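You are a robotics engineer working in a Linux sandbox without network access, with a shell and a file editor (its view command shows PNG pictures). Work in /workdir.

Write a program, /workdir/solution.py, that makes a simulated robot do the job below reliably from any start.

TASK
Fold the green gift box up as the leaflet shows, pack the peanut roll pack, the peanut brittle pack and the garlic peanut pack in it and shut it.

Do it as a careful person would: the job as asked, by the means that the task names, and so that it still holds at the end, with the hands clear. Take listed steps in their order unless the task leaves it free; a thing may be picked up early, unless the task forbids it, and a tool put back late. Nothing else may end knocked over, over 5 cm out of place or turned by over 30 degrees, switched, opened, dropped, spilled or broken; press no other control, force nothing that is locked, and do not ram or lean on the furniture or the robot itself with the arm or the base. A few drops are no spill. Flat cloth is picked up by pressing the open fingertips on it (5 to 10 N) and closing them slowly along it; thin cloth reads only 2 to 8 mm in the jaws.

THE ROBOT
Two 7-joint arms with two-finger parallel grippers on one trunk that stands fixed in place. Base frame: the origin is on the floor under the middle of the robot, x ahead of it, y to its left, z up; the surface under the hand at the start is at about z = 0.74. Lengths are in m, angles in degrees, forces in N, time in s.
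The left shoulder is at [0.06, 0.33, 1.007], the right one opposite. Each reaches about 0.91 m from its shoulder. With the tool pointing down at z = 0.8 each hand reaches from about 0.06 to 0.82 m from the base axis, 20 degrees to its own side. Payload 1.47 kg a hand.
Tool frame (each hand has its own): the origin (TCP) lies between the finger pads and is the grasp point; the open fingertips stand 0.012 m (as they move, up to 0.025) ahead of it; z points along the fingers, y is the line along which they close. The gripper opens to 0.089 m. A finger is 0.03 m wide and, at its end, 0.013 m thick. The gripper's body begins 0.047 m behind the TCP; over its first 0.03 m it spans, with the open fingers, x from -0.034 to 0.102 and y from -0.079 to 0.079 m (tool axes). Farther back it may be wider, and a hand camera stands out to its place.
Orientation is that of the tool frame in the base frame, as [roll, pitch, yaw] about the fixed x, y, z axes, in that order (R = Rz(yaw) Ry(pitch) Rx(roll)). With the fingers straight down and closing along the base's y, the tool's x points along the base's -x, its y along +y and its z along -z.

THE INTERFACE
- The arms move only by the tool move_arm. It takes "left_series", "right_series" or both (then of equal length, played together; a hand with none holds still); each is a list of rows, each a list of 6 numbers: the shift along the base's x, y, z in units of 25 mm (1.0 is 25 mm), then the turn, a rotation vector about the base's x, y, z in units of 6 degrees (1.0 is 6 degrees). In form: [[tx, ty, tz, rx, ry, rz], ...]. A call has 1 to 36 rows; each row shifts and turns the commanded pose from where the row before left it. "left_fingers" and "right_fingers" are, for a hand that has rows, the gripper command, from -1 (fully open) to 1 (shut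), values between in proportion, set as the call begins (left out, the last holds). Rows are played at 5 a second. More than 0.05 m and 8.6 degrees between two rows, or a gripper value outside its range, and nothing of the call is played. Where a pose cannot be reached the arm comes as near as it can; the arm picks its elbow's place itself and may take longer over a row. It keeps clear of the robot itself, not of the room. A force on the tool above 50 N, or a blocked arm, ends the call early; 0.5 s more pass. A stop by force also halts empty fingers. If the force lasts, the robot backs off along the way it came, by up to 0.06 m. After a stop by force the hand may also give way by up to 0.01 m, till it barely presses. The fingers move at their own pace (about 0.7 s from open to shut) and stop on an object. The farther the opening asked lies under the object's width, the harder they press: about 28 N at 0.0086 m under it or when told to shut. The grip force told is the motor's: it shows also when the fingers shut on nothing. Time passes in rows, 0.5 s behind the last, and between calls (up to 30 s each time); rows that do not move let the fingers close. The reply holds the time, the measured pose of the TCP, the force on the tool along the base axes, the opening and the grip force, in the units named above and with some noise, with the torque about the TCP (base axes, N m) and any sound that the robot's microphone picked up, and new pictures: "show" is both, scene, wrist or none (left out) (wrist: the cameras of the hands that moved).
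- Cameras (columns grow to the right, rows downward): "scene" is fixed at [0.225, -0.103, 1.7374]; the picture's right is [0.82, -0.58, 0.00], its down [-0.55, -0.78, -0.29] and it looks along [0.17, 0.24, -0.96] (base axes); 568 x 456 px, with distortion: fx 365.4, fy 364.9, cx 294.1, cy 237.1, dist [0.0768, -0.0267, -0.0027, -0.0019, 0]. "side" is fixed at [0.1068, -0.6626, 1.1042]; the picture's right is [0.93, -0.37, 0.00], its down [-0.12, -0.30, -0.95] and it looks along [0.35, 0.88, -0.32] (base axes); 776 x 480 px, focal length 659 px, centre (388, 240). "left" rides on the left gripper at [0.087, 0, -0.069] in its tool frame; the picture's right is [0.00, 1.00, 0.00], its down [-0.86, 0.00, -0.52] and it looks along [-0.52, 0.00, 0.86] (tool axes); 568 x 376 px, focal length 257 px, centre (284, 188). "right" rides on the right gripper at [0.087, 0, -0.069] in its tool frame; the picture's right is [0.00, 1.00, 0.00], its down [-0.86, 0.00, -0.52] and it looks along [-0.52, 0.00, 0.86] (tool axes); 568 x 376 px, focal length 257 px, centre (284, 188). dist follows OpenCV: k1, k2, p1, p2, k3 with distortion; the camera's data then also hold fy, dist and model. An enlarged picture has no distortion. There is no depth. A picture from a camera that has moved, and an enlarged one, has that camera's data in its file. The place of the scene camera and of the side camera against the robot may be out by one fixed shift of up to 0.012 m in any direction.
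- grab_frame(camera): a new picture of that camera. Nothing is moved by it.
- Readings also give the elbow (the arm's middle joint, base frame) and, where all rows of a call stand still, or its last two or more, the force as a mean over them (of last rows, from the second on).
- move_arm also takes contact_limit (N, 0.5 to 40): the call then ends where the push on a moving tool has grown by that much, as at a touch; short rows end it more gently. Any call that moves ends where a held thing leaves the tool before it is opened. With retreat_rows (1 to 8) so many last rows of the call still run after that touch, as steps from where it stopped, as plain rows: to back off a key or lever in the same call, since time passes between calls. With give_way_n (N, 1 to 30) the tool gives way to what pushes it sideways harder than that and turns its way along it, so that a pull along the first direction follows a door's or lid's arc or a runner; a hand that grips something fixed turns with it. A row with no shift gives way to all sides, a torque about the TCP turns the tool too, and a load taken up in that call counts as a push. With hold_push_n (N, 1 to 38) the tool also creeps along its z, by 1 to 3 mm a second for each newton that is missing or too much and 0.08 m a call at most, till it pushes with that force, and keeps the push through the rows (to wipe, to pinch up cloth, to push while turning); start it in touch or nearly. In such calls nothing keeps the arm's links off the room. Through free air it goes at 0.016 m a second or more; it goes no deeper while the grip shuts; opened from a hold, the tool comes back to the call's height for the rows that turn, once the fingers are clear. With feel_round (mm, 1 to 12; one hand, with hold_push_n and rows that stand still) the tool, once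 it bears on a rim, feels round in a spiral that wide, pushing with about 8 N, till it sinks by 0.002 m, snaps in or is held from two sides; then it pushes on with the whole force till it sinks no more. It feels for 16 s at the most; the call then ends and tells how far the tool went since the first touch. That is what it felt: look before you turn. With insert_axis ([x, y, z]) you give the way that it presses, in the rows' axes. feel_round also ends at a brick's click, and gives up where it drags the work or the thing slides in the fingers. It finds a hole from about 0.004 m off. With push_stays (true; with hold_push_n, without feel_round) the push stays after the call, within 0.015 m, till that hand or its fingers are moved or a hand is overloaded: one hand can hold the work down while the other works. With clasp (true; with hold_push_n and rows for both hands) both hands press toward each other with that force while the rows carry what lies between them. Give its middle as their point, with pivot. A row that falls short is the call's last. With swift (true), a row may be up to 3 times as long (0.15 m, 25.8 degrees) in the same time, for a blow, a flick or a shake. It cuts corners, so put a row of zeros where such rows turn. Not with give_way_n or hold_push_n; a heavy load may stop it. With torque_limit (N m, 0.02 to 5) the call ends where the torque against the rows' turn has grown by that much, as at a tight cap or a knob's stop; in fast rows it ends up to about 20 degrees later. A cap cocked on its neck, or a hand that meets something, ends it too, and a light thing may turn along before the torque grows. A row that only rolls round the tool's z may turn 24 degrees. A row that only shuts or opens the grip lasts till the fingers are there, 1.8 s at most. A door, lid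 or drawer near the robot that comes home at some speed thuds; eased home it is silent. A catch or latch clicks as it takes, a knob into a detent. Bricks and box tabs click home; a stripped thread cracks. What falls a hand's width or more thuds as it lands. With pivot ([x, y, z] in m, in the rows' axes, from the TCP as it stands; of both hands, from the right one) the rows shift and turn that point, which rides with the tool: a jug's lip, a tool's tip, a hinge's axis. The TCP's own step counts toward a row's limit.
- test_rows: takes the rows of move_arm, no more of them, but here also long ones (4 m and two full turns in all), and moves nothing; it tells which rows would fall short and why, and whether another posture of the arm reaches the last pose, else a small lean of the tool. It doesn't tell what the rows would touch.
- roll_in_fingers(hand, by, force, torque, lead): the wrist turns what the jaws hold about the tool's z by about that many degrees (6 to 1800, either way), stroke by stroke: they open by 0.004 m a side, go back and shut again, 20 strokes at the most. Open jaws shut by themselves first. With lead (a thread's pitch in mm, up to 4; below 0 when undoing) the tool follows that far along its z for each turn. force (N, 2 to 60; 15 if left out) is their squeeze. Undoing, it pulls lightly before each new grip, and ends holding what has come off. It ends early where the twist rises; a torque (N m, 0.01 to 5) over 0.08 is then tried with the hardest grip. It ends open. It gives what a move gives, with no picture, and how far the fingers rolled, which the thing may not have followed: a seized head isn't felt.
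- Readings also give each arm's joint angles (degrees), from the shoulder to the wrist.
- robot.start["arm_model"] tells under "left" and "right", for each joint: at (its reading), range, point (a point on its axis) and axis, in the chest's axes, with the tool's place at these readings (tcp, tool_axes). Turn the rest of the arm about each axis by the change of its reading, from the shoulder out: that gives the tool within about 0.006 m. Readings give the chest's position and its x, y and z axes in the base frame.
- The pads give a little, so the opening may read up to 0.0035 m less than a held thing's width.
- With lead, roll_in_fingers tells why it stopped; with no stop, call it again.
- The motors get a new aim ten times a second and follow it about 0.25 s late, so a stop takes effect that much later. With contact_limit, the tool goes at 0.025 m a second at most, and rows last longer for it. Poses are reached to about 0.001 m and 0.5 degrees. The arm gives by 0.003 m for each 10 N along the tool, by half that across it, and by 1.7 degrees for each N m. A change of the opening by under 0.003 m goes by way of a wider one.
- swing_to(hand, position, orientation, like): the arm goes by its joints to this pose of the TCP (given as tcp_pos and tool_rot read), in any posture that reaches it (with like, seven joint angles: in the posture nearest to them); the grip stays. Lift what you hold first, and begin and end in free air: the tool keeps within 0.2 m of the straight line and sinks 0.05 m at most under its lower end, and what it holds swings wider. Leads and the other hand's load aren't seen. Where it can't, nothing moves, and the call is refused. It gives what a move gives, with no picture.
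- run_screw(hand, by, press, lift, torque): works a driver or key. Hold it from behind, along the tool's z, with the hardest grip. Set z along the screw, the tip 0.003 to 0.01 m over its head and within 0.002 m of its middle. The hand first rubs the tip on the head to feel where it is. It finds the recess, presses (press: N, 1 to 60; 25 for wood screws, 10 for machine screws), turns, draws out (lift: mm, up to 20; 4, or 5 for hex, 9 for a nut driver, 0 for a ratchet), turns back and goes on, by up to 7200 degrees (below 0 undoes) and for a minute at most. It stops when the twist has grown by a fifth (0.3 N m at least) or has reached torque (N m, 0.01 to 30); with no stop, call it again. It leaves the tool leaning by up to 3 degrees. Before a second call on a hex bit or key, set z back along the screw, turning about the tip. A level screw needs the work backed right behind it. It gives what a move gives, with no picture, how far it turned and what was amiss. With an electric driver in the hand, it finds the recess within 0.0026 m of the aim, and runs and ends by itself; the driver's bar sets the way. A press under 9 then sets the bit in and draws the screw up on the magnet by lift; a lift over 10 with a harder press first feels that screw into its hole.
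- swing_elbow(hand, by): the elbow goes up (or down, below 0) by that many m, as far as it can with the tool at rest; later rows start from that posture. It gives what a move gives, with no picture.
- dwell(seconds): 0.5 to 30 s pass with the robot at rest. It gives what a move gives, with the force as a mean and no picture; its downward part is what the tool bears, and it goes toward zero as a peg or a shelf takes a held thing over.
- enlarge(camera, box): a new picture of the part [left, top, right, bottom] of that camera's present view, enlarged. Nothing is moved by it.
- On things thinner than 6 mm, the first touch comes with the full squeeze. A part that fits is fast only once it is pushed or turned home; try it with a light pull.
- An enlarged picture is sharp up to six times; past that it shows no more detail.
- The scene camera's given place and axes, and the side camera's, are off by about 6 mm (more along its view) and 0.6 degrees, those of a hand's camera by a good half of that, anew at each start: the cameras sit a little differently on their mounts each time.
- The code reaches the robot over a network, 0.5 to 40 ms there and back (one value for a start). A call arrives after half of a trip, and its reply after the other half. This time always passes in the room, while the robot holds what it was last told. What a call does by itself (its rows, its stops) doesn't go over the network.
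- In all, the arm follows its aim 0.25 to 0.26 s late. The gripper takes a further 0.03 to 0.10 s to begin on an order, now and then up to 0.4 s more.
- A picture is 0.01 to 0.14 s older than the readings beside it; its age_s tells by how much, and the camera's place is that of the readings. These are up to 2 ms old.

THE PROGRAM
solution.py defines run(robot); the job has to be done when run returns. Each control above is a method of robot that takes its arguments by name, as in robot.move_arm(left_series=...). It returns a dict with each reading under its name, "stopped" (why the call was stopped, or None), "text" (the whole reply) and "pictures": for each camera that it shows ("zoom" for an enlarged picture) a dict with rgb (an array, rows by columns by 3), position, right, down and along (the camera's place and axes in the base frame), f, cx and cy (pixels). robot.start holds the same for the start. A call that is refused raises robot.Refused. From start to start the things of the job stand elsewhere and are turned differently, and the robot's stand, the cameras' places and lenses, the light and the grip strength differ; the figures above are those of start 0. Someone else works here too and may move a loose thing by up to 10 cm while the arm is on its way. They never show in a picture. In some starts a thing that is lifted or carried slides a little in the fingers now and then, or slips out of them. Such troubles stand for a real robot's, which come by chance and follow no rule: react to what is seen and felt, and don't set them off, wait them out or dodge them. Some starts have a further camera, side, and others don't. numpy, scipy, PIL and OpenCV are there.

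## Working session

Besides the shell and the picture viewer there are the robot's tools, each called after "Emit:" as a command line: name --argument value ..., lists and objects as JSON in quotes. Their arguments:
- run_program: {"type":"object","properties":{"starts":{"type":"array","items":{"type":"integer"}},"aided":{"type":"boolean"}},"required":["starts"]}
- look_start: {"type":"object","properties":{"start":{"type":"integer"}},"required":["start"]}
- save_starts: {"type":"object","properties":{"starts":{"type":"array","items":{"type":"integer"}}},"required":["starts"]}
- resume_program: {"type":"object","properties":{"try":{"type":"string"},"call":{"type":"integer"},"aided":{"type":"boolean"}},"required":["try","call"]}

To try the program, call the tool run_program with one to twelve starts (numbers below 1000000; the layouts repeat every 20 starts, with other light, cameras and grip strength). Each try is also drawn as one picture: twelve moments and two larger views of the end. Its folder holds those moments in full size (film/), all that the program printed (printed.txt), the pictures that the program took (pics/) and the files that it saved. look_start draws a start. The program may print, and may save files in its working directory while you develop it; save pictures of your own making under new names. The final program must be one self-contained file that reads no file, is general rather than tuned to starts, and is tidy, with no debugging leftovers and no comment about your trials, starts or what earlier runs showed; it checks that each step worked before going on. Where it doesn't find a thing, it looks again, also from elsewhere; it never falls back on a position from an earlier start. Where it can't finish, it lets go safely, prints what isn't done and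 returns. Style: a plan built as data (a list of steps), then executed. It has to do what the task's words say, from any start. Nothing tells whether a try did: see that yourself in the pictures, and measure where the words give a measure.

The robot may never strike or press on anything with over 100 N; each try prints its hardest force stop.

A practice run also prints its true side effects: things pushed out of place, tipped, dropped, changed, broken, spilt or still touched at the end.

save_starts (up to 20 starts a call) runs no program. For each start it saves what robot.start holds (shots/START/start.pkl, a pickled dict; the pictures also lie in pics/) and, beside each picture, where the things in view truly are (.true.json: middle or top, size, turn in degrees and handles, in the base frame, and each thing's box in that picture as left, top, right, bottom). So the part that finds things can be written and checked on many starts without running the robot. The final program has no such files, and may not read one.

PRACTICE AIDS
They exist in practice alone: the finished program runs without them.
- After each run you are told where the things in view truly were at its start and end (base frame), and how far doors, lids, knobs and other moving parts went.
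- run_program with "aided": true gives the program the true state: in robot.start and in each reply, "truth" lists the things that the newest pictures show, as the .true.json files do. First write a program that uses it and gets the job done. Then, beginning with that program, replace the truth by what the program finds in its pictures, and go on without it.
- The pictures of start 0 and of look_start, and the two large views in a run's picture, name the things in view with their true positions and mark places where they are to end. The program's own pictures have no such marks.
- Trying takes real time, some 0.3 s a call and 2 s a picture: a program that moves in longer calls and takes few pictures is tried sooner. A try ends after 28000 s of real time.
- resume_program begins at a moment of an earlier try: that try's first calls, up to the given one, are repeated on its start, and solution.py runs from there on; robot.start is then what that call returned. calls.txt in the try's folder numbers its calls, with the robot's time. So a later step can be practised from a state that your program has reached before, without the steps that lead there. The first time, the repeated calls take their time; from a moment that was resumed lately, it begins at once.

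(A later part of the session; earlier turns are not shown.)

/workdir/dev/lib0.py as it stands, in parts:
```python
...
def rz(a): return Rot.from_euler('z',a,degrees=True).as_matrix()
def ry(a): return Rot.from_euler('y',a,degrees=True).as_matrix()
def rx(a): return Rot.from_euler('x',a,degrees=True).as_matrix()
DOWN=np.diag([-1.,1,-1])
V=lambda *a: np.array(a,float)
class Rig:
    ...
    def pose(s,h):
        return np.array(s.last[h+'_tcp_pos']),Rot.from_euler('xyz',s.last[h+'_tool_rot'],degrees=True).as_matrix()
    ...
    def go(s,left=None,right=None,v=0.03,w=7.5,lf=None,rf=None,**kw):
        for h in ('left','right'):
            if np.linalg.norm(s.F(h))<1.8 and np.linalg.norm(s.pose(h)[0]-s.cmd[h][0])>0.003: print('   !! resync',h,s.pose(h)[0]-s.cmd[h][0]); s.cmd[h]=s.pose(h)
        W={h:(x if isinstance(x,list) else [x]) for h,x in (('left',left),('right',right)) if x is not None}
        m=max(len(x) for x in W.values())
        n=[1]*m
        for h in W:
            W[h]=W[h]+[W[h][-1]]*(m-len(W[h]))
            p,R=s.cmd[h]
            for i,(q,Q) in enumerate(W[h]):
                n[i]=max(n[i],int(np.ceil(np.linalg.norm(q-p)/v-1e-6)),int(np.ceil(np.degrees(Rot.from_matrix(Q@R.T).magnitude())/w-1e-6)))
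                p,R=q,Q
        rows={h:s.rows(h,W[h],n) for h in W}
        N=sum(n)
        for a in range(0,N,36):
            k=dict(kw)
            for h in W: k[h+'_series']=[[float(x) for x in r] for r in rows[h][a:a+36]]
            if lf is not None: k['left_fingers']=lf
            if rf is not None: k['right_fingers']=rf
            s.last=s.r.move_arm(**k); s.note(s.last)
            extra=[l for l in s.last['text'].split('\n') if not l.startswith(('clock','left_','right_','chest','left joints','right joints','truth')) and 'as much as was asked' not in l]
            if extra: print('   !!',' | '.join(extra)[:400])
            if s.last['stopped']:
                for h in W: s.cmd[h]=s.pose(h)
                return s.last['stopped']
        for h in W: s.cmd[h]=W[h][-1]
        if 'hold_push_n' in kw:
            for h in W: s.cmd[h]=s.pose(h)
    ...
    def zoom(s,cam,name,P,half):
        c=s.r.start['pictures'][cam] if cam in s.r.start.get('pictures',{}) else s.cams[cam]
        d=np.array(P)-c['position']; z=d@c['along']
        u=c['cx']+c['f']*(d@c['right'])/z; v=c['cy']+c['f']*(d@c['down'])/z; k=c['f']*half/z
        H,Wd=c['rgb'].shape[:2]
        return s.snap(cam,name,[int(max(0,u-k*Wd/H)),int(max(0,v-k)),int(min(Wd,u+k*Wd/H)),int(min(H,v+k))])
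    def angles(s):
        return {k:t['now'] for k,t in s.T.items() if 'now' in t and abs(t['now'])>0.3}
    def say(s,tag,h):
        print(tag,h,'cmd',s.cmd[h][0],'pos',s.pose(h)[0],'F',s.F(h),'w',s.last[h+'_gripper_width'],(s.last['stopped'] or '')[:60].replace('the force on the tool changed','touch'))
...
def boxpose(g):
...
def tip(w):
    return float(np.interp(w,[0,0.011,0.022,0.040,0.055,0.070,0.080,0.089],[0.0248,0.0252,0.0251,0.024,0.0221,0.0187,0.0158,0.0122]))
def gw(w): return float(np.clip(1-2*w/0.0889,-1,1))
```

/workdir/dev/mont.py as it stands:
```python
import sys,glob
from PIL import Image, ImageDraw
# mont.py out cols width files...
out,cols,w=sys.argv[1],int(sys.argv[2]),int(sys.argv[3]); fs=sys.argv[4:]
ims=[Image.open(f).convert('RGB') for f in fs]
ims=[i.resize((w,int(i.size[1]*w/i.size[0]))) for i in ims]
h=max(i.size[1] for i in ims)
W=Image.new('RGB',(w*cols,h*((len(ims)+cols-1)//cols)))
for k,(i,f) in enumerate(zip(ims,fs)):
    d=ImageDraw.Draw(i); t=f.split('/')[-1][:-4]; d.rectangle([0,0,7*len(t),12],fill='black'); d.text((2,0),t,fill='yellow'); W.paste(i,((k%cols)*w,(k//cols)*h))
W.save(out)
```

Emit:
run_program --starts '[5]'

```text
start 5: the program ran to its end; ended at 66 s after 61 calls; force stops 0; side effects: none; picture: runs/009_start5/film.png
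truly, at the start (base frame, m): green gift box middle [0.468, 0.118, 0.741], turned -73.0 degrees; peanut roll pack middle [0.457, -0.369, 0.754], turned -22.0 degrees; green gift box inside top [0.472, 0.119, 0.742], turned -73.0 degrees; peanut brittle pack middle [0.491, -0.294, 0.754], turned -25.0 degrees; garlic peanut pack middle [0.524, -0.219, 0.754], turned -28.0 degrees; green gift box front wall middle [0.39, 0.095, 0.741], turned to 0.0 degrees (shut 90.0, open 0.0); green gift box left outer wall middle [0.433, 0.235, 0.741], turned to -0.0 degrees (shut 90.0, open 0.0); green gift box back wall middle [0.547, 0.141, 0.741], turned to -0.0 degrees (shut 90.0, open 0.0); green gift box left front ear middle [0.358, 0.205, 0.741], turned to -0.0 degrees (shut 90.0, open 0.0); green gift box left wall top middle [0.424, 0.265, 0.741], turned to 0.0 degrees (shut 90.0, open 0.0); green gift box left back ear middle [0.512, 0.251, 0.741], turned to 0.0 degrees (shut 90.0, open 0.0); green gift box right outer wall middle [0.503, 0.001, 0.741], turned to -0.0 degrees (shut 90.0, open 0.0); green gift box right front ear middle [0.423, -0.014, 0.741], turned to -0.0 degrees (shut 90.0, open 0.0); green gift box left inner wall middle [0.416, 0.294, 0.741], turned to 0.0 degrees (shut 90.0, open 0.0); snack tray middle [0.491, -0.294, 0.746], turned -24.0 degrees; green gift box right back ear middle [0.577, 0.031, 0.741], turned to 0.0 degrees (shut 90.0, open 0.0)
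truly, at the end (base frame, m): green gift box middle [0.468, 0.118, 0.741], turned -73.0 degrees; peanut roll pack middle [0.457, -0.369, 0.754], turned -22.0 degrees; green gift box inside top [0.472, 0.119, 0.742], turned -73.0 degrees; peanut brittle pack middle [0.491, -0.294, 0.754], turned -25.0 degrees; garlic peanut pack middle [0.524, -0.219, 0.754], turned -28.0 degrees; green gift box left inner wall middle [0.416, 0.294, 0.741], turned to 0.0 degrees (shut 90.0, open 0.0); green gift box left wall top middle [0.424, 0.265, 0.741], turned to 0.0 degrees (shut 90.0, open 0.0); green gift box left back ear middle [0.512, 0.251, 0.741], turned to 0.0 degrees (shut 90.0, open 0.0); green gift box left outer wall middle [0.433, 0.235, 0.741], turned to -0.0 degrees (shut 90.0, open 0.0); green gift box left lid wing middle [0.595, 0.267, 0.741], turned to 0.0 degrees (shut 90.0, open 0.0); green gift box left front ear middle [0.358, 0.205, 0.741], turned to -0.0 degrees (shut 90.0, open 0.0); green gift box back wall middle [0.547, 0.141, 0.741], turned to -0.0 degrees (shut 90.0, open 0.0); green gift box lid middle [0.624, 0.164, 0.741], turned to -0.0 degrees (shut 90.0, open 0.0); green gift box tuck flap middle [0.699, 0.186, 0.741], turned to -0.0 degrees (shut 90.0, open 0.0); green gift box front wall middle [0.39, 0.095, 0.741], turned to 0.0 degrees (shut 90.0, open 0.0); snack tray middle [0.491, -0.294, 0.746], turned -24.0 degrees
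truly, parts that move: green gift box front wall turns from 90 (shut) to 0 (open) degrees: 0 at the start, 0 to 0 on the way, 0 at the end; green gift box left outer wall turns from 90 (shut) to 0 (open) degrees: -0 at the start, -0 to -0 on the way, -0 at the end; green gift box back wall turns from 90 (shut) to 0 (open) degrees: -0 at the start, -0 to -0 on the way, -0 at the end; green gift box left front ear turns from 90 (shut) to 0 (open) degrees: -0 at the start, -0 to -0 on the way, -0 at the end; green gift box left wall top turns from 90 (shut) to 0 (open) degrees: 0 at the start, 0 to 0 on the way, 0 at the end; green gift box left back ear turns from 90 (shut) to 0 (open) degrees: 0 at the start, 0 to 0 on the way, 0 at the end; green gift box right outer wall turns from 90 (shut) to 0 (open) degrees: -0 at the start, -0 to -0 on the way, -0 at the end; green gift box right front ear turns from 90 (shut) to 0 (open) degrees: -0 at the start, -0 to -0 on the way, -0 at the end
   !! resync left [-0.0006  0.0032 -0.0003]
   !! resync left [ 0.0006 -0.0038 -0.0009]
x 0 dir [0.0035 0.0017 1.    ] support 0.0244 extra -0.0004 F 3.4
x 3 dir [ 0.0035 -0.0558  0.9984] support 0.0245 extra -0.0003 F 3.0
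x 6 dir [-0.0017 -0.108   0.9941] support 0.0250 extra 0.0003 F 3.1
x 12 dir [ 0.0017 -0.2062  0.9785] support 0.0253 extra 0.0010 F 2.8
x 20 dir [ 0.     -0.342   0.9397] support 0.0253 extra 0.0020 F 2.7
x 30 dir [ 0.0017 -0.506   0.8625] support 0.0251 extra 0.0037 F 2.8
x 45 dir [-0.0035 -0.712   0.7021] support 0.0232 extra 0.0058 F 4.6
x -12 dir [0.     0.2062 0.9785] support 0.0253 extra 0.0010 F 3.8
x -30 dir [0.0017 0.497  0.8678] support 0.0250 extra 0.0035 F 3.2
y 3 dir [-0.0523 -0.0017  0.9986] support 0.0249 extra 0.0001 F 3.4
y 6 dir [-0.1028  0.0017  0.9947] support 0.0257 extra 0.0010 F 2.6
y 12 dir [-0.2079 -0.      0.9781] support 0.0269 extra 0.0026 F 3.1
y 20 dir [-0.3437 -0.0016  0.9391] support 0.0280 extra 0.0047 F 2.9
y 30 dir [-0.5     0.0015  0.866 ] support 0.0285 extra 0.0070 F 2.8
y 45 dir [-0.7083 -0.0012  0.7059] support 0.0276 extra 0.0101 F 2.6
```

```bash
cd /workdir; python3 - <<'E'
s=open('dev/lib0.py').read()
s=s.replace("print('   !! resync',h,s.pose(h)[0]-s.cmd[h][0]); s.cmd[h]=s.pose(h)","print('   !! off',h,s.pose(h)[0]-s.cmd[h][0])")
s=s.replace("[0.0248,0.0252,0.0251,0.024,0.0221,0.0187,0.0158,0.0122]","[0.0244,0.0249,0.0248,0.0238,0.0220,0.0187,0.0158,0.0122]")
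open('dev/lib0.py','w').write(s)
E
cat > dev/e7.py <<'E'
def run(robot):
    g=Rig(robot)
    c,yaw=boxpose(g); print(c,yaw); B=rz(yaw)
    def look(name,half=0.12,P=V(0,-0.06,0.04)):
        g.T={}; g.zoom('side',name,c+B@P,half); print('  >',name,g.angles(),*boxpose(g))
    def at(R,P,x=0.015): return (c+B@P-R@V(x,0,0.0244),R)
    RL=lambda a: B@ry(-a)@rz(180)@DOWN
    RR=lambda a: B@ry(a)@DOWN
    def both(x,z,a,**k): g.go(left=at(RL(a),V(-x,0,z)),right=at(RR(a),V(x,0,z)),**k)
    both(0.222,0.1,-2,lf=1,rf=1)
    both(0.222,0.01,-2)
    both(0.222,-0.001,-2,v=0.003); g.say('down','left'); g.say('down','right')
    for x in (0.212,0.209,0.206):
        both(x,-0.001,-2,v=0.003); g.say('in','left'); g.say('in','right')
    for a in (2,5,10,20,30):
        x=0.0933+0.113*np.cos(np.radians(a)); z=0.119*np.sin(np.radians(a))-0.003
        both(x,z,a-3,v=0.003,w=2); g.say('up','left'); g.say('up','right')
        look('c%02d'%a,0.2,V(0,0,0.04))
    both(0.24,z,27,v=0.005)
    look('c_free',0.2,V(0,0,0.04))
E
cat dev/lib0.py dev/e7.py > solution.py
```

```text
(no output)
```

Emit:
run_program --starts '[5]' --aided true

```text
start 5: the program ran to its end; ended at 21 s after 18 calls; force stops 0; side effects: none; picture: runs/010_start5/film.png
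truly, at the start (base frame, m): green gift box middle [0.468, 0.118, 0.741], turned -73.0 degrees; peanut roll pack middle [0.457, -0.369, 0.754], turned -22.0 degrees; green gift box inside top [0.472, 0.119, 0.742], turned -73.0 degrees; peanut brittle pack middle [0.491, -0.294, 0.754], turned -25.0 degrees; garlic peanut pack middle [0.524, -0.219, 0.754], turned -28.0 degrees; green gift box front wall middle [0.39, 0.095, 0.741], turned to 0.0 degrees (shut 90.0, open 0.0); green gift box left outer wall middle [0.433, 0.235, 0.741], turned to -0.0 degrees (shut 90.0, open 0.0); green gift box back wall middle [0.547, 0.141, 0.741], turned to -0.0 degrees (shut 90.0, open 0.0); green gift box left front ear middle [0.358, 0.205, 0.741], turned to -0.0 degrees (shut 90.0, open 0.0); green gift box left wall top middle [0.424, 0.265, 0.741], turned to 0.0 degrees (shut 90.0, open 0.0); green gift box left back ear middle [0.512, 0.251, 0.741], turned to 0.0 degrees (shut 90.0, open 0.0); green gift box right outer wall middle [0.503, 0.001, 0.741], turned to -0.0 degrees (shut 90.0, open 0.0); green gift box right front ear middle [0.423, -0.014, 0.741], turned to -0.0 degrees (shut 90.0, open 0.0); green gift box left inner wall middle [0.416, 0.294, 0.741], turned to 0.0 degrees (shut 90.0, open 0.0); snack tray middle [0.491, -0.294, 0.746], turned -24.0 degrees; green gift box right back ear middle [0.577, 0.031, 0.741], turned to 0.0 degrees (shut 90.0, open 0.0)
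truly, at the end (base frame, m): green gift box middle [0.468, 0.118, 0.741], turned -74.0 degrees; peanut roll pack middle [0.457, -0.369, 0.754], turned -22.0 degrees; green gift box inside top [0.472, 0.119, 0.742], turned -74.0 degrees; peanut brittle pack middle [0.491, -0.294, 0.754], turned -25.0 degrees; garlic peanut pack middle [0.524, -0.219, 0.754], turned -28.0 degrees; green gift box right inner wall middle [0.519, -0.057, 0.743], turned to 1.9 degrees (shut 90.0, open 0.0); green gift box left inner wall middle [0.416, 0.294, 0.741], turned to 0.0 degrees (shut 90.0, open 0.0); green gift box left wall top middle [0.425, 0.265, 0.741], turned to 0.5 degrees (shut 90.0, open 0.0); green gift box right wall top middle [0.511, -0.028, 0.741], turned to 1.8 degrees (shut 90.0, open 0.0); green gift box left outer wall middle [0.433, 0.235, 0.741], turned to -0.0 degrees (shut 90.0, open 0.0); green gift box right outer wall middle [0.502, 0.001, 0.741], turned to 0.0 degrees (shut 90.0, open 0.0); snack tray middle [0.491, -0.294, 0.746], turned -24.0 degrees; green gift box left back ear middle [0.513, 0.251, 0.741], turned to 0.0 degrees (shut 90.0, open 0.0); green gift box left front ear middle [0.359, 0.205, 0.741], turned to 0.0 degrees (shut 90.0, open 0.0); green gift box right back ear middle [0.577, 0.031, 0.741], turned to 0.0 degrees (shut 90.0, open 0.0); green gift box right front ear middle [0.423, -0.014, 0.741], turned to 0.0 degrees (shut 90.0, open 0.0)
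truly, parts that move: green gift box front wall turns from 90 (shut) to 0 (open) degrees: 0 at the start, 0 to 0 on the way, 0 at the end; green gift box left outer wall turns from 90 (shut) to 0 (open) degrees: -0 at the start, -0 to 4.8 on the way, -0 at the end; green gift box back wall turns from 90 (shut) to 0 (open) degrees: -0 at the start, -0 to -0 on the way, -0 at the end; green gift box left front ear turns from 90 (shut) to 0 (open) degrees: -0 at the start, -0 to -0 on the way, 0 at the end; green gift box left wall top turns from 90 (shut) to 0 (open) degrees: 0 at the start, 0 to 14.9 on the way, 0.5 at the end; green gift box left back ear turns from 90 (shut) to 0 (open) degrees: 0 at the start, 0 to 0 on the way, 0 at the end; green gift box right outer wall turns from 90 (shut) to 0 (open) degrees: -0 at the start, -0 to 3.3 on the way, 0 at the end; green gift box right front ear turns from 90 (shut) to 0 (open) degrees: -0 at the start, -0 to -0 on the way, 0 at the end
n left cmd [0.4006 0.3445 0.7639] pos [0.4012 0.3452 0.7649] F [1. 1. 1.] w 0.0 
down right cmd [ 0.5351 -0.1083  0.7639] pos [ 0.535  -0.1075  0.7649] F [-0.7  0.3  0.5] w 0.0002 
in left cmd [0.4035 0.3349 0.7639] pos [0.4035 0.3363 0.7648] F [-0.9  1.8  3.5] w 0.0 
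in right cmd [ 0.5323 -0.0987  0.7639] pos [ 0.5322 -0.0989  0.7648] F [-0.7 -1.1  1.5] w 0.0002 
in left cmd [0.4043 0.332  0.7639] pos [0.4041 0.3335 0.7647] F [-1.3  2.6  3.4] w 0.0 
in right cmd [ 0.5314 -0.0958  0.7639] pos [ 0.5316 -0.0973  0.7649] F [ 0.9 -2.8  1.1] w 0.0002 
in left cmd [0.4052 0.3291 0.7639] pos [0.4042 0.3333 0.7648] F [-2.9  9.   5.6] w 0.0 
in right cmd [ 0.5306 -0.0929  0.7639] pos [ 0.5316 -0.0972  0.7649] F [-0.2 -5.6  3.2] w 0.0002 
up left cmd [0.405  0.3298 0.7658] pos [0.4034 0.333  0.7648] F [-0.8  5.9  0.1] w 0.0 
up right cmd [ 0.5308 -0.0936  0.7658] pos [ 0.531  -0.0981  0.7654] F [ 1.5 -5.7  0.1] w 0.0002 
  > c02 {} [0.4673 0.1174 0.74  ] -73.54126618350416
up left cmd [0.4047 0.3306 0.7712] pos [0.4033 0.3337 0.7707] F [-1.6  6.9  0.4] w 0.0 
up right cmd [ 0.531  -0.0944  0.7712] pos [ 0.5316 -0.0994  0.7709] F [ 1.6 -6.3  0.2] w 0.0002 
  > c05 {'left inner wall': 1.1, 'right inner wall': 1.4, 'left wall top': 1.3, 'right wall top': 1.5, 'right outer wall': 1.9, 'left outer wall': 2.1} [0.4677 0.1171 0.74  ] -73.53897432792382
up left cmd [0.4045 0.3313 0.7801] pos [0.403  0.3334 0.7791] F [-1.3  4.5  1.4] w 0.0 
up right cmd [ 0.5312 -0.0951  0.7801] pos [ 0.5322 -0.0994  0.7807] F [ 2.2 -6.2  1. ] w 0.0002 
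  > c10 {'left inner wall': 8.5, 'right inner wall': 9.3, 'left wall top': 8.3, 'right wall top': 9.0} [0.4679 0.1167 0.74  ] -73.40252042360413
up left cmd [0.405  0.3299 0.7966] pos [0.4047 0.3306 0.7971] F [-0.4  1.9  0.7] w 0.0 
up right cmd [ 0.5308 -0.0937  0.7966] pos [ 0.5311 -0.0944  0.7976] F [ 1.4 -2.7  1.3] w 0.0002 
  > c20 {'left inner wall': 14.1, 'right inner wall': 16.8, 'left wall top': 14.9, 'right wall top': 16.4, 'right outer wall': 3.3, 'left outer wall': 4.8} [0.468  0.1176 0.74  ] -73.353246412037
up left cmd [0.4065 0.3248 0.8114] pos [0.4076 0.3251 0.8125] F [ 0.1 -0.7 -0.1] w 0.0 
up right cmd [ 0.5293 -0.0886  0.8114] pos [ 0.5287 -0.0887  0.8119] F [ 0.7 -1.   1.2] w 0.0002 
  > c30 {'right inner wall': 1.9, 'right wall top': 1.8, 'left wall top': 0.5} [0.4679 0.1183 0.74  ] -73.6989597368643
  > c_free {'right inner wall': 1.9, 'left wall top': 0.5, 'right wall top': 1.8} [0.4679 0.1183 0.74  ] -73.6989597368643
```

```bash
cd /workdir; cat > dev/e8.py <<'E'
def run(robot):
    g=Rig(robot)
    c,yaw=boxpose(g); print(c,yaw); B=rz(yaw)
    def look(name,half=0.12,P=V(0,-0.06,0.04)):
        g.T={}; g.zoom('side',name,c+B@P,half); print('  >',name,g.angles(),*boxpose(g))
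    def at(R,P,x=0.0): return (c+B@P-R@V(x,0,0.0244),R)
    g.go(left=[(V(0.47,0.14,0.95),rz(a)@DOWN) for a in (70,140,yaw+270)])
    RL=B@rx(-25)@rz(270)@DOWN
    wl=0.06
    g.go(left=at(RL,V(0.0,0.045,0.1),0.015),lf=gw(wl))
    g.go(left=at(RL,V(0.0,0.045,0.008),0.015))
    g.go(left=at(RL,V(0.0,0.045,-0.02),0.015),contact_limit=3,v=0.003); g.say('touch','left')
    p=g.cmd['left'][0]; g.go(left=(p-V(0.003,0,0.012),RL)); g.say('hold','left')
    X=0.035
    RR=lambda a: B@rx(a)@rz(90)@DOWN
    f=lambda a,y,z: at(RR(a),V(X,y,z),-0.015)
    g.go(right=f(-2,-0.117,0.1),rf=1)
    g.go(right=f(-2,-0.117,0.01))
    g.go(right=f(-2,-0.117,-0.001),v=0.003); g.say('down','right')
    way=[f(-2,-0.108,-0.001),f(-2,-0.104,-0.001)]
    for a in (5,10,20,30,40):
        way.append(f(a/2-2,-0.0535-0.050*np.cos(np.radians(a)),0.057*np.sin(np.radians(a))-0.002-0.0002*a))
    g.go(right=way,w=8.5); g.say('lift','right'); g.say('','left')
    look('b1'); c,yaw=boxpose(g); B=rz(yaw)
    def arc(a,r=0.04): 
        a=np.radians(a); return f(20,-0.0535-r*np.cos(a)-0.001*np.sin(a),0.001+r*np.sin(a))
    def push(a):
        return f(20,*(lambda t:(-0.0535-0.04*np.cos(t),0.04*np.sin(t)))(np.radians(a))) if a<=90 else at(RR(20),V(X,-0.0535-0.04*np.cos(np.radians(a)),0.04*np.sin(np.radians(a))),-0.015 if a<140 else 0.015)
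    g.go(right=[push(a) for a in (45,60)]); look('p60'); g.say('','right')
    for A in (75,90,105,120,135,150):
        g.go(right=[push(a) for a in range(A-15,A+1,5)],v=0.01); g.r.dwell(seconds=1); look('p%d'%A); g.say('','right')
        g.go(right=[push(a) for a in range(A,max(A-80,20),-10)],v=0.02); look('r%d'%A)
        g.go(right=[push(a) for a in range(max(A-80,20),A,10)],v=0.02)
    g.go(right=[push(a) for a in range(A,40,-10)],v=0.02)
    for t in (1,5,20,30):
        g.r.dwell(seconds=t); look('w%d'%t)
E
cat dev/lib0.py dev/e8.py > solution.py
```

```text
(no output)
```

Emit:
run_program --starts '[5]' --aided true

```text
start 5: the program ran to its end; ended at 130 s after 57 calls; force stops 0; side effects: gb is still touched; picture: runs/011_start5/film.png
truly, at the start (base frame, m): green gift box middle [0.468, 0.118, 0.741], turned -73.0 degrees; peanut roll pack middle [0.457, -0.369, 0.754], turned -22.0 degrees; green gift box inside top [0.472, 0.119, 0.742], turned -73.0 degrees; peanut brittle pack middle [0.491, -0.294, 0.754], turned -25.0 degrees; garlic peanut pack middle [0.524, -0.219, 0.754], turned -28.0 degrees; green gift box front wall middle [0.39, 0.095, 0.741], turned to 0.0 degrees (shut 90.0, open 0.0); green gift box left outer wall middle [0.433, 0.235, 0.741], turned to -0.0 degrees (shut 90.0, open 0.0); green gift box back wall middle [0.547, 0.141, 0.741], turned to -0.0 degrees (shut 90.0, open 0.0); green gift box left front ear middle [0.358, 0.205, 0.741], turned to -0.0 degrees (shut 90.0, open 0.0); green gift box left wall top middle [0.424, 0.265, 0.741], turned to 0.0 degrees (shut 90.0, open 0.0); green gift box left back ear middle [0.512, 0.251, 0.741], turned to 0.0 degrees (shut 90.0, open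 0.0); green gift box right outer wall middle [0.503, 0.001, 0.741], turned to -0.0 degrees (shut 90.0, open 0.0); green gift box right front ear middle [0.423, -0.014, 0.741], turned to -0.0 degrees (shut 90.0, open 0.0); green gift box left inner wall middle [0.416, 0.294, 0.741], turned to 0.0 degrees (shut 90.0, open 0.0); snack tray middle [0.491, -0.294, 0.746], turned -24.0 degrees; green gift box right back ear middle [0.577, 0.031, 0.741], turned to 0.0 degrees (shut 90.0, open 0.0)
truly, at the end (base frame, m): green gift box middle [0.474, 0.118, 0.741], turned -73.0 degrees; peanut roll pack middle [0.457, -0.369, 0.754], turned -22.0 degrees; green gift box inside top [0.478, 0.119, 0.742], turned -73.0 degrees; peanut brittle pack middle [0.491, -0.294, 0.754], turned -25.0 degrees; garlic peanut pack middle [0.524, -0.219, 0.754], turned -28.0 degrees; green gift box back wall middle [0.552, 0.142, 0.741], turned to 0.1 degrees (shut 90.0, open 0.0); green gift box front wall middle [0.396, 0.094, 0.742], turned to 1.7 degrees (shut 90.0, open 0.0); green gift box right front ear middle [0.431, -0.015, 0.742], turned to 0.0 degrees (shut 90.0, open 0.0); green gift box left back ear middle [0.516, 0.251, 0.741], turned to 0.6 degrees (shut 90.0, open 0.0); green gift box right back ear middle [0.584, 0.033, 0.741], turned to 0.3 degrees (shut 90.0, open 0.0); green gift box lid middle [0.629, 0.166, 0.741], turned to -0.2 degrees (shut 90.0, open 0.0); green gift box left outer wall middle [0.437, 0.234, 0.741], turned to 0.5 degrees (shut 90.0, open 0.0); green gift box right outer wall middle [0.51, 0.001, 0.741], turned to 0.2 degrees (shut 90.0, open 0.0); green gift box left front ear middle [0.363, 0.203, 0.742], turned to 0.0 degrees (shut 90.0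, open 0.0); green gift box left wall top middle [0.428, 0.264, 0.741], turned to 0.0 degrees (shut 90.0, open 0.0); green gift box right wall top middle [0.519, -0.028, 0.741], turned to -0.1 degrees (shut 90.0, open 0.0)
truly, parts that move: green gift box front wall turns from 90 (shut) to 0 (open) degrees: 0 at the start, 0 to 1.7 on the way, 1.7 at the end; green gift box left outer wall turns from 90 (shut) to 0 (open) degrees: -0 at the start, -0 to 0.6 on the way, 0.5 at the end; green gift box back wall turns from 90 (shut) to 0 (open) degrees: -0 at the start, -0 to 0.2 on the way, 0.1 at the end; green gift box left front ear turns from 90 (shut) to 0 (open) degrees: -0 at the start, -0 to -0 on the way, 0 at the end; green gift box left wall top turns from 90 (shut) to 0 (open) degrees: 0 at the start, 0 to 0.1 on the way, 0 at the end; green gift box left back ear turns from 90 (shut) to 0 (open) degrees: 0 at the start, 0 to 0.6 on the way, 0.6 at the end; green gift box right outer wall turns from 90 (shut) to 0 (open) degrees: -0 at the start, -0 to 0.3 on the way, 0.2 at the end; green gift box right front ear turns from 90 (shut) to 0 (open) degrees: -0 at the start, -0 to 0.1 on the way, 0 at the end
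055267529
 right cmd [0.3934 0.0571 0.7924] pos [0.3948 0.0561 0.7934] F [-0.1 -0.2  0.5] w 0.0001 
  > p75 {'front wall': 1.5, 'left back ear': 0.6, 'left outer wall': 0.6} [0.4745 0.119  0.74  ] -72.73953055267529
 right cmd [0.4026 0.06   0.7964] pos [0.4034 0.0594 0.7964] F [-0.7 -1.   1. ] w 0.0001 
  > r75 {'front wall': 1.5, 'left back ear': 0.6, 'left outer wall': 0.6} [0.4744 0.119  0.74  ] -72.7344197725293
  > p90 {'front wall': 1.5, 'left back ear': 0.6, 'left outer wall': 0.6} [0.4743 0.119  0.74  ] -72.71751473504995
 right cmd [0.4125 0.063  0.7978] pos [0.4135 0.0625 0.7979] F [-0.1 -1.1  1.4] w 0.0001 
  > r90 {'front wall': 1.5, 'left back ear': 0.6, 'left outer wall': 0.6} [0.4743 0.1189 0.74  ] -72.7705755538404
  > p105 {'front wall': 1.5, 'left back ear': 0.6, 'left outer wall': 0.6} [0.4742 0.1189 0.74  ] -72.69936174837265
 right cmd [0.4224 0.0661 0.7964] pos [0.4224 0.0661 0.7965] F [-0.6 -0.5 -0.3] w 0.0001 
  > r105 {'front wall': 1.6, 'left back ear': 0.6, 'left outer wall': 0.5} [0.4742 0.1186 0.74  ] -72.76002699866817
  > p120 {'front wall': 1.6, 'left back ear': 0.6, 'left outer wall': 0.5} [0.4742 0.1184 0.74  ] -72.73471514302483
 right cmd [0.4316 0.069  0.7924] pos [0.4324 0.0689 0.7926] F [-1.1 -0.5 -0.9] w 0.0001 
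  > r120 {'front wall': 1.6, 'left back ear': 0.6, 'left outer wall': 0.5} [0.4742 0.1184 0.74  ] -72.73471514302483
  > p135 {'front wall': 1.6, 'left back ear': 0.6, 'left outer wall': 0.5} [0.4742 0.1181 0.74  ] -72.62554194236675
 right cmd [0.4395 0.0714 0.7861] pos [0.4399 0.0706 0.7862] F [-0.2  0.2  0.7] w 0.0001 
  > r135 {'front wall': 1.6, 'left back ear': 0.6, 'left outer wall': 0.5} [0.4742 0.1181 0.74  ] -72.62554194236675
  > p150 {'front wall': 1.6, 'left back ear': 0.6, 'left outer wall': 0.5} [0.4742 0.1181 0.74  ] -72.62554194236675
 right cmd [0.4725 0.0817 0.7881] pos [0.4731 0.0816 0.7882] F [-0.5  0.4  0. ] w 0.0001 
  > r150 {'front wall': 1.6, 'left back ear': 0.6, 'left outer wall': 0.5} [0.4742 0.1181 0.74  ] -72.62554194236675
  > w1 {'front wall': 1.6, 'left back ear': 0.6, 'left outer wall': 0.5} [0.4741 0.1181 0.74  ] -72.59598070407898
  > w5 {'front wall': 1.6, 'left back ear': 0.6, 'left outer wall': 0.5} [0.4741 0.1181 0.74  ] -72.59598070407898
  > w20 {'front wall': 1.6, 'left back ear': 0.6, 'left outer wall': 0.5} [0.4741 0.1181 0.74  ] -72.61919156476941
  > w30 {'front wall': 1.7, 'left back ear': 0.6, 'left outer wall': 0.5} [0.4736 0.1179 0.74  ] -72.71032814164161
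```

```bash
cd /workdir
cat > dev/top.py <<'E'
import pickle, numpy as np, cv2
def project(c,P):
    d=P-np.array(c['position']); z=d@np.array(c['along']); x=d@np.array(c['right'])/z; y=d@np.array(c['down'])/z
    if 'dist' in c:
        k1,k2,p1,p2,k3=c['dist']; r=x*x+y*y; f=1+k1*r+k2*r*r+k3*r**3
        x,y=x*f+2*p1*x*y+p2*(r+2*x*x),y*f+p1*(r+2*y*y)+2*p2*x*y
    return c['cx']+c['f']*x,c['cy']+c.get('fy',c['f'])*y
if __name__=='__main__':
  T=[]
  for s in range(20):
    c=pickle.load(open(f'shots/{s}/start.pkl','rb'))['pictures']['scene']
    X,Y=np.meshgrid(np.arange(1.0,0.05,-0.0028),np.arange(0.7,-0.6,-0.0028),indexing='ij')
    u,v=project(c,np.stack([X,Y,X*0+0.74],-1))
    im=cv2.remap(c['rgb'],u.astype('f4'),v.astype('f4'),cv2.INTER_LINEAR)
    for x in (0.2,0.3,0.4,0.6,0.8): r=int((1-x)/0.0028); im[r,::6]=(0,255,255); cv2.putText(im,str(x),(0,r),0,0.35,(0,255,255))
    for y in (-0.2,0,0.2,0.4): im[::6,int((0.7-y)/0.0028)]=(0,255,255)
    cv2.putText(im,str(s),(420,25),0,0.8,(255,0,0),2)
    T.append(im)
  cv2.imwrite('v/top.png',np.vstack([np.hstack(T[i*4:i*4+4]) for i in range(5)])[...,::-1])
E
python3 dev/top.py
```

```text
(no output)
```

View /workdir/v/top.png

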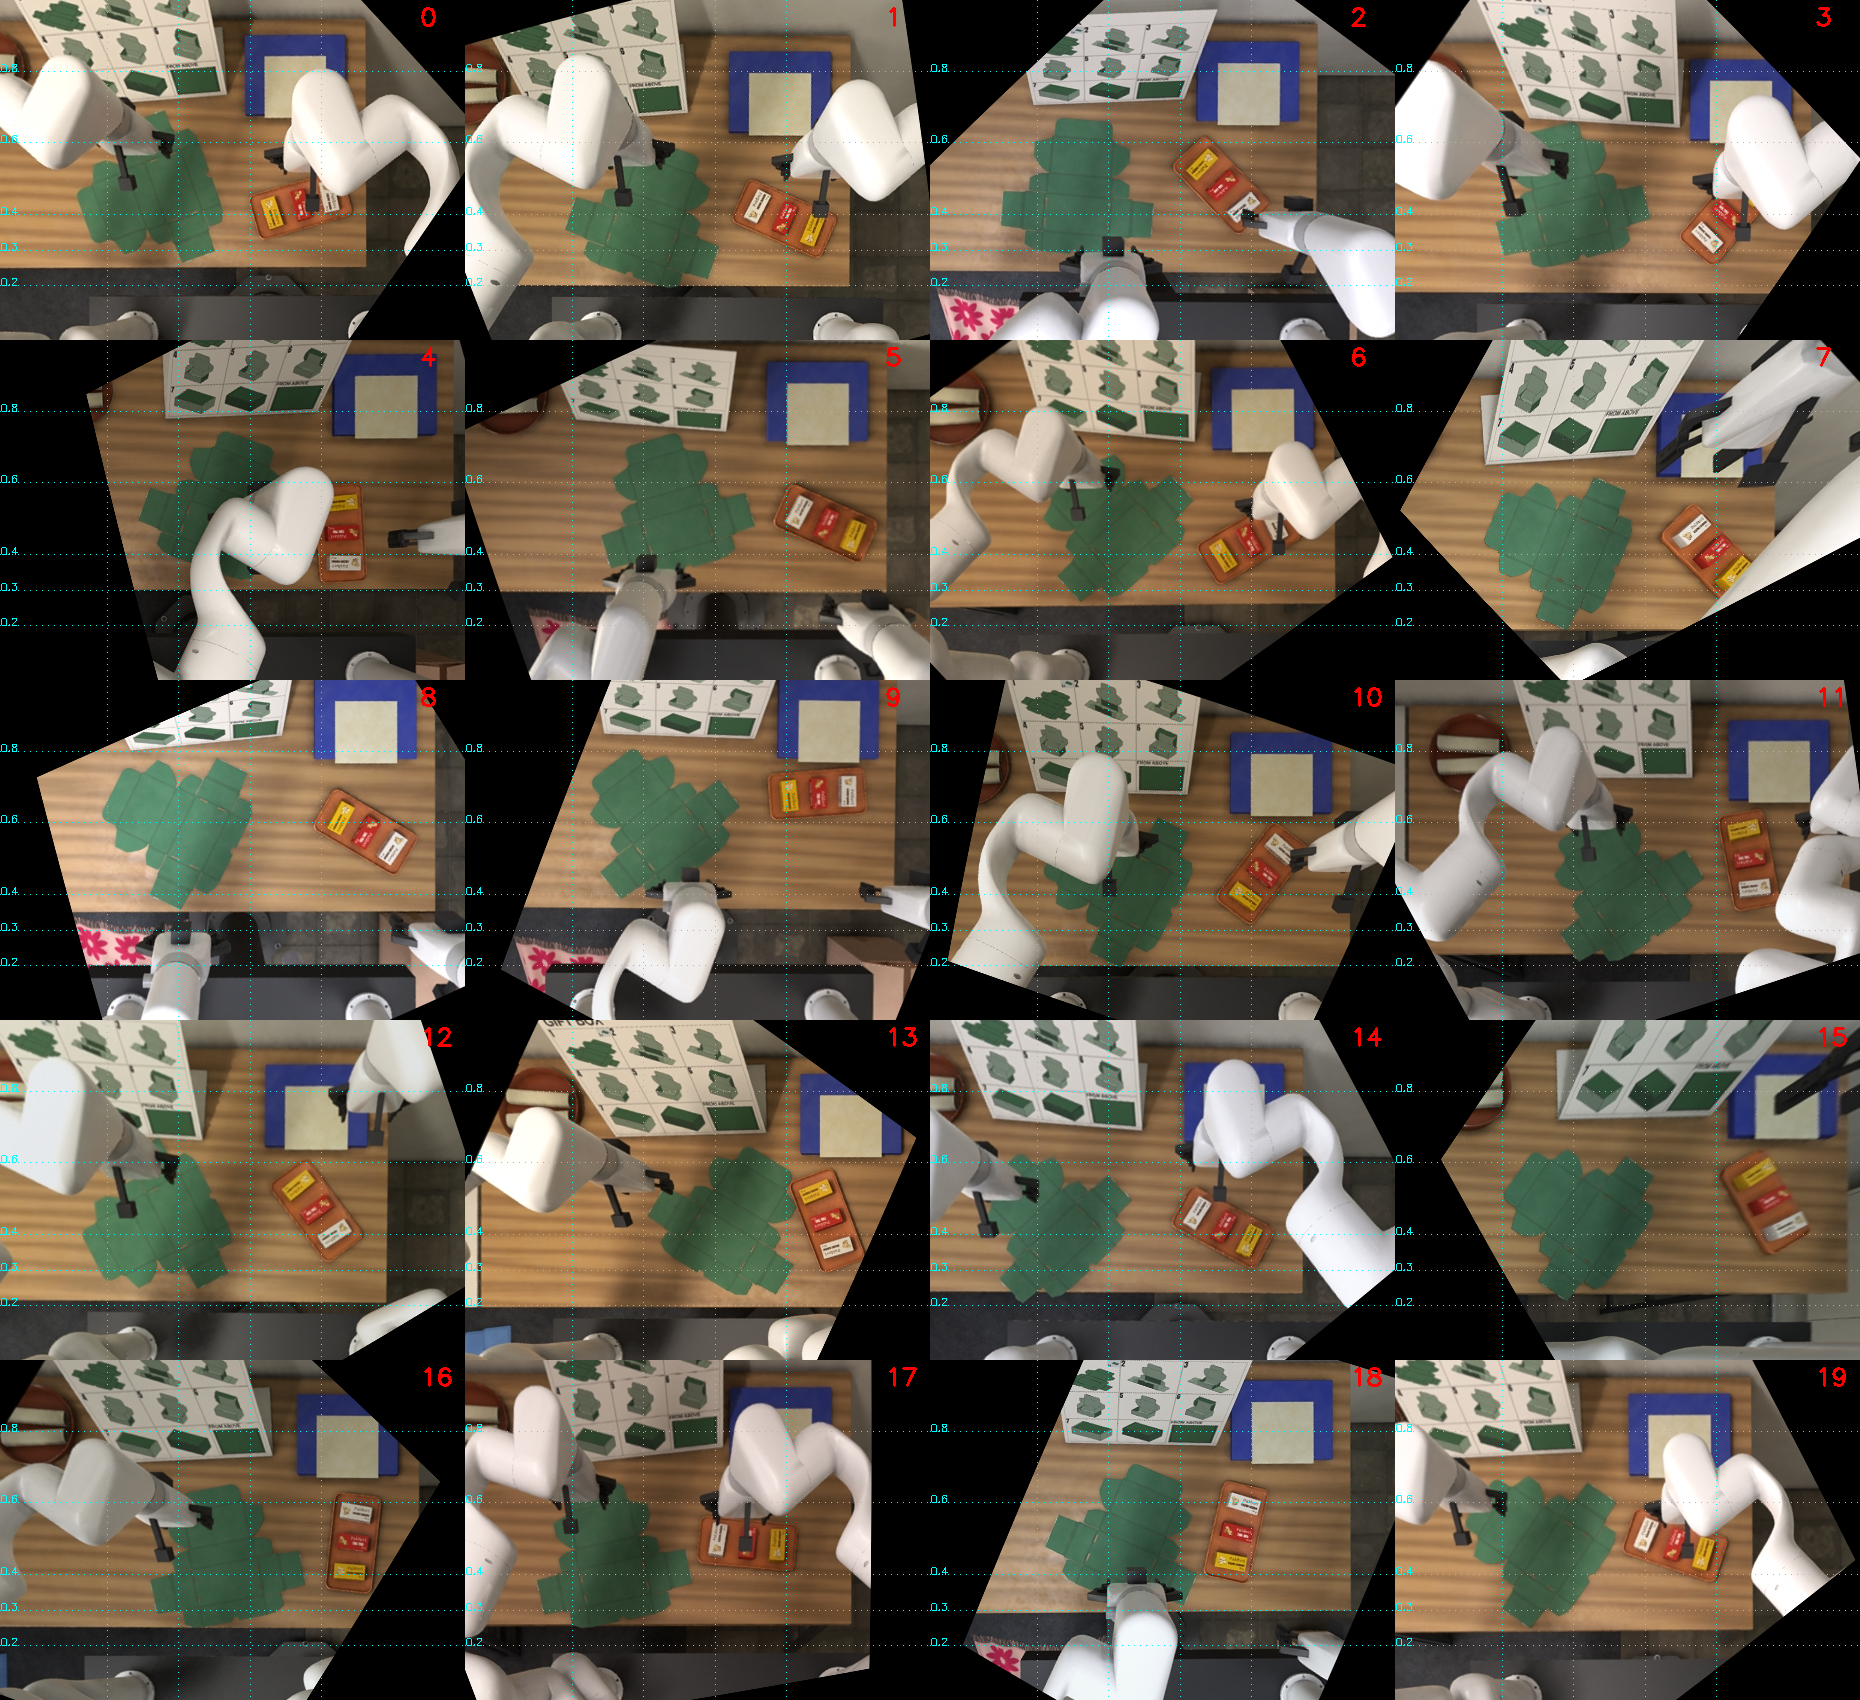

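```bash
cd /workdir; cat > dev/e9.py <<'E'
def run(robot):
    g=Rig(robot)
    c,yaw=boxpose(g); print(c,yaw); B=rz(yaw)
    def look(name,half=0.12,P=V(0,-0.06,0.04)):
        g.T={}; g.zoom('side',name,c+B@P,half); print('  >',name,{k:v for k,v in g.angles().items() if abs(v)>1.5},*boxpose(g))
    def at(R,P,x=0.015): return (c+B@P-R@V(x,0,0.0244),R)
    RL=lambda a: B@ry(-a)@rz(180)@DOWN
    RR=lambda a: B@ry(a)@DOWN
    def both(x,z,a,**k): g.go(left=at(RL(a),V(-x,0,z)),right=at(RR(a),V(x,0,z)),**k)
    both(0.222,0.1,-2,lf=1,rf=1)
    both(0.222,0.01,-2)
    both(0.222,-0.0005,-2,v=0.003)
    both(0.2085,-0.0005,-2,v=0.003)
    c0,y0=c,yaw; L=[];R=[]
    for t in np.linspace(0,1,9)[1:]:
        c=c0+t*(V(0.375,0.12,0.74)-c0); B=rz(y0+t*(-90-y0)); L.append(at(RL(-2),V(-0.2085,0,-0.0005))); R.append(at(RR(-2),V(0.2085,0,-0.0005)))
    g.go(left=L,right=R,v=0.008)
    both(0.222,0.002,-2); both(0.222,0.15,0)
    look('moved',0.2); c,yaw=boxpose(g); B=rz(yaw)
    g.go(left=(V(0.45,0.25,0.92),rz(180)@DOWN),right=(V(0.3,-0.05,0.92),DOWN))
    RL=B@rx(-25)@rz(270)@DOWN
    wl=0.06
    g.go(left=at(RL,V(0.0,0.045,0.1),0.015),lf=gw(wl))
    g.go(left=at(RL,V(0.0,0.045,0.008),0.015))
    g.go(left=at(RL,V(0.0,0.045,-0.02),0.015),contact_limit=3,v=0.003); g.say('touch','left')
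    p=g.cmd['left'][0]; g.go(left=(p-V(0.003,0,0.012),RL)); g.say('hold','left')
    X=0.035
    RR=lambda a: B@rx(a)@rz(90)@DOWN
    f=lambda a,y,z: at(RR(a),V(X,y,z),-0.015)
    g.go(right=f(25,-0.125,0.1),rf=1)
    g.go(right=f(25,-0.125,-0.008))
    def push(a,r=0.047): return f(25,-0.0535-r*np.cos(np.radians(a)),r*np.sin(np.radians(a)))
    g.go(right=push(-9),v=0.01)
    a0=-9
    for A in (15,30,45,60,75,90,105,120,135):
        g.go(right=[push(a) for a in np.linspace(a0,A,6)[1:]]+[push(A)]*0,v=0.02); r=g.r.dwell(seconds=1); look('p%03d'%A); print('   F',B.T@r['right_ft_force'])
        a0=max(A-75,-3)
        g.go(right=[push(a) for a in np.linspace(A,a0,6)[1:]],v=0.02); look('r%03d'%A); c,yaw=boxpose(g); B=rz(yaw)
    for t in (5,30):
        g.r.dwell(seconds=t); look('w%d'%t)
E
cat dev/lib0.py dev/e9.py > solution.py
```

```text
(no output)
```

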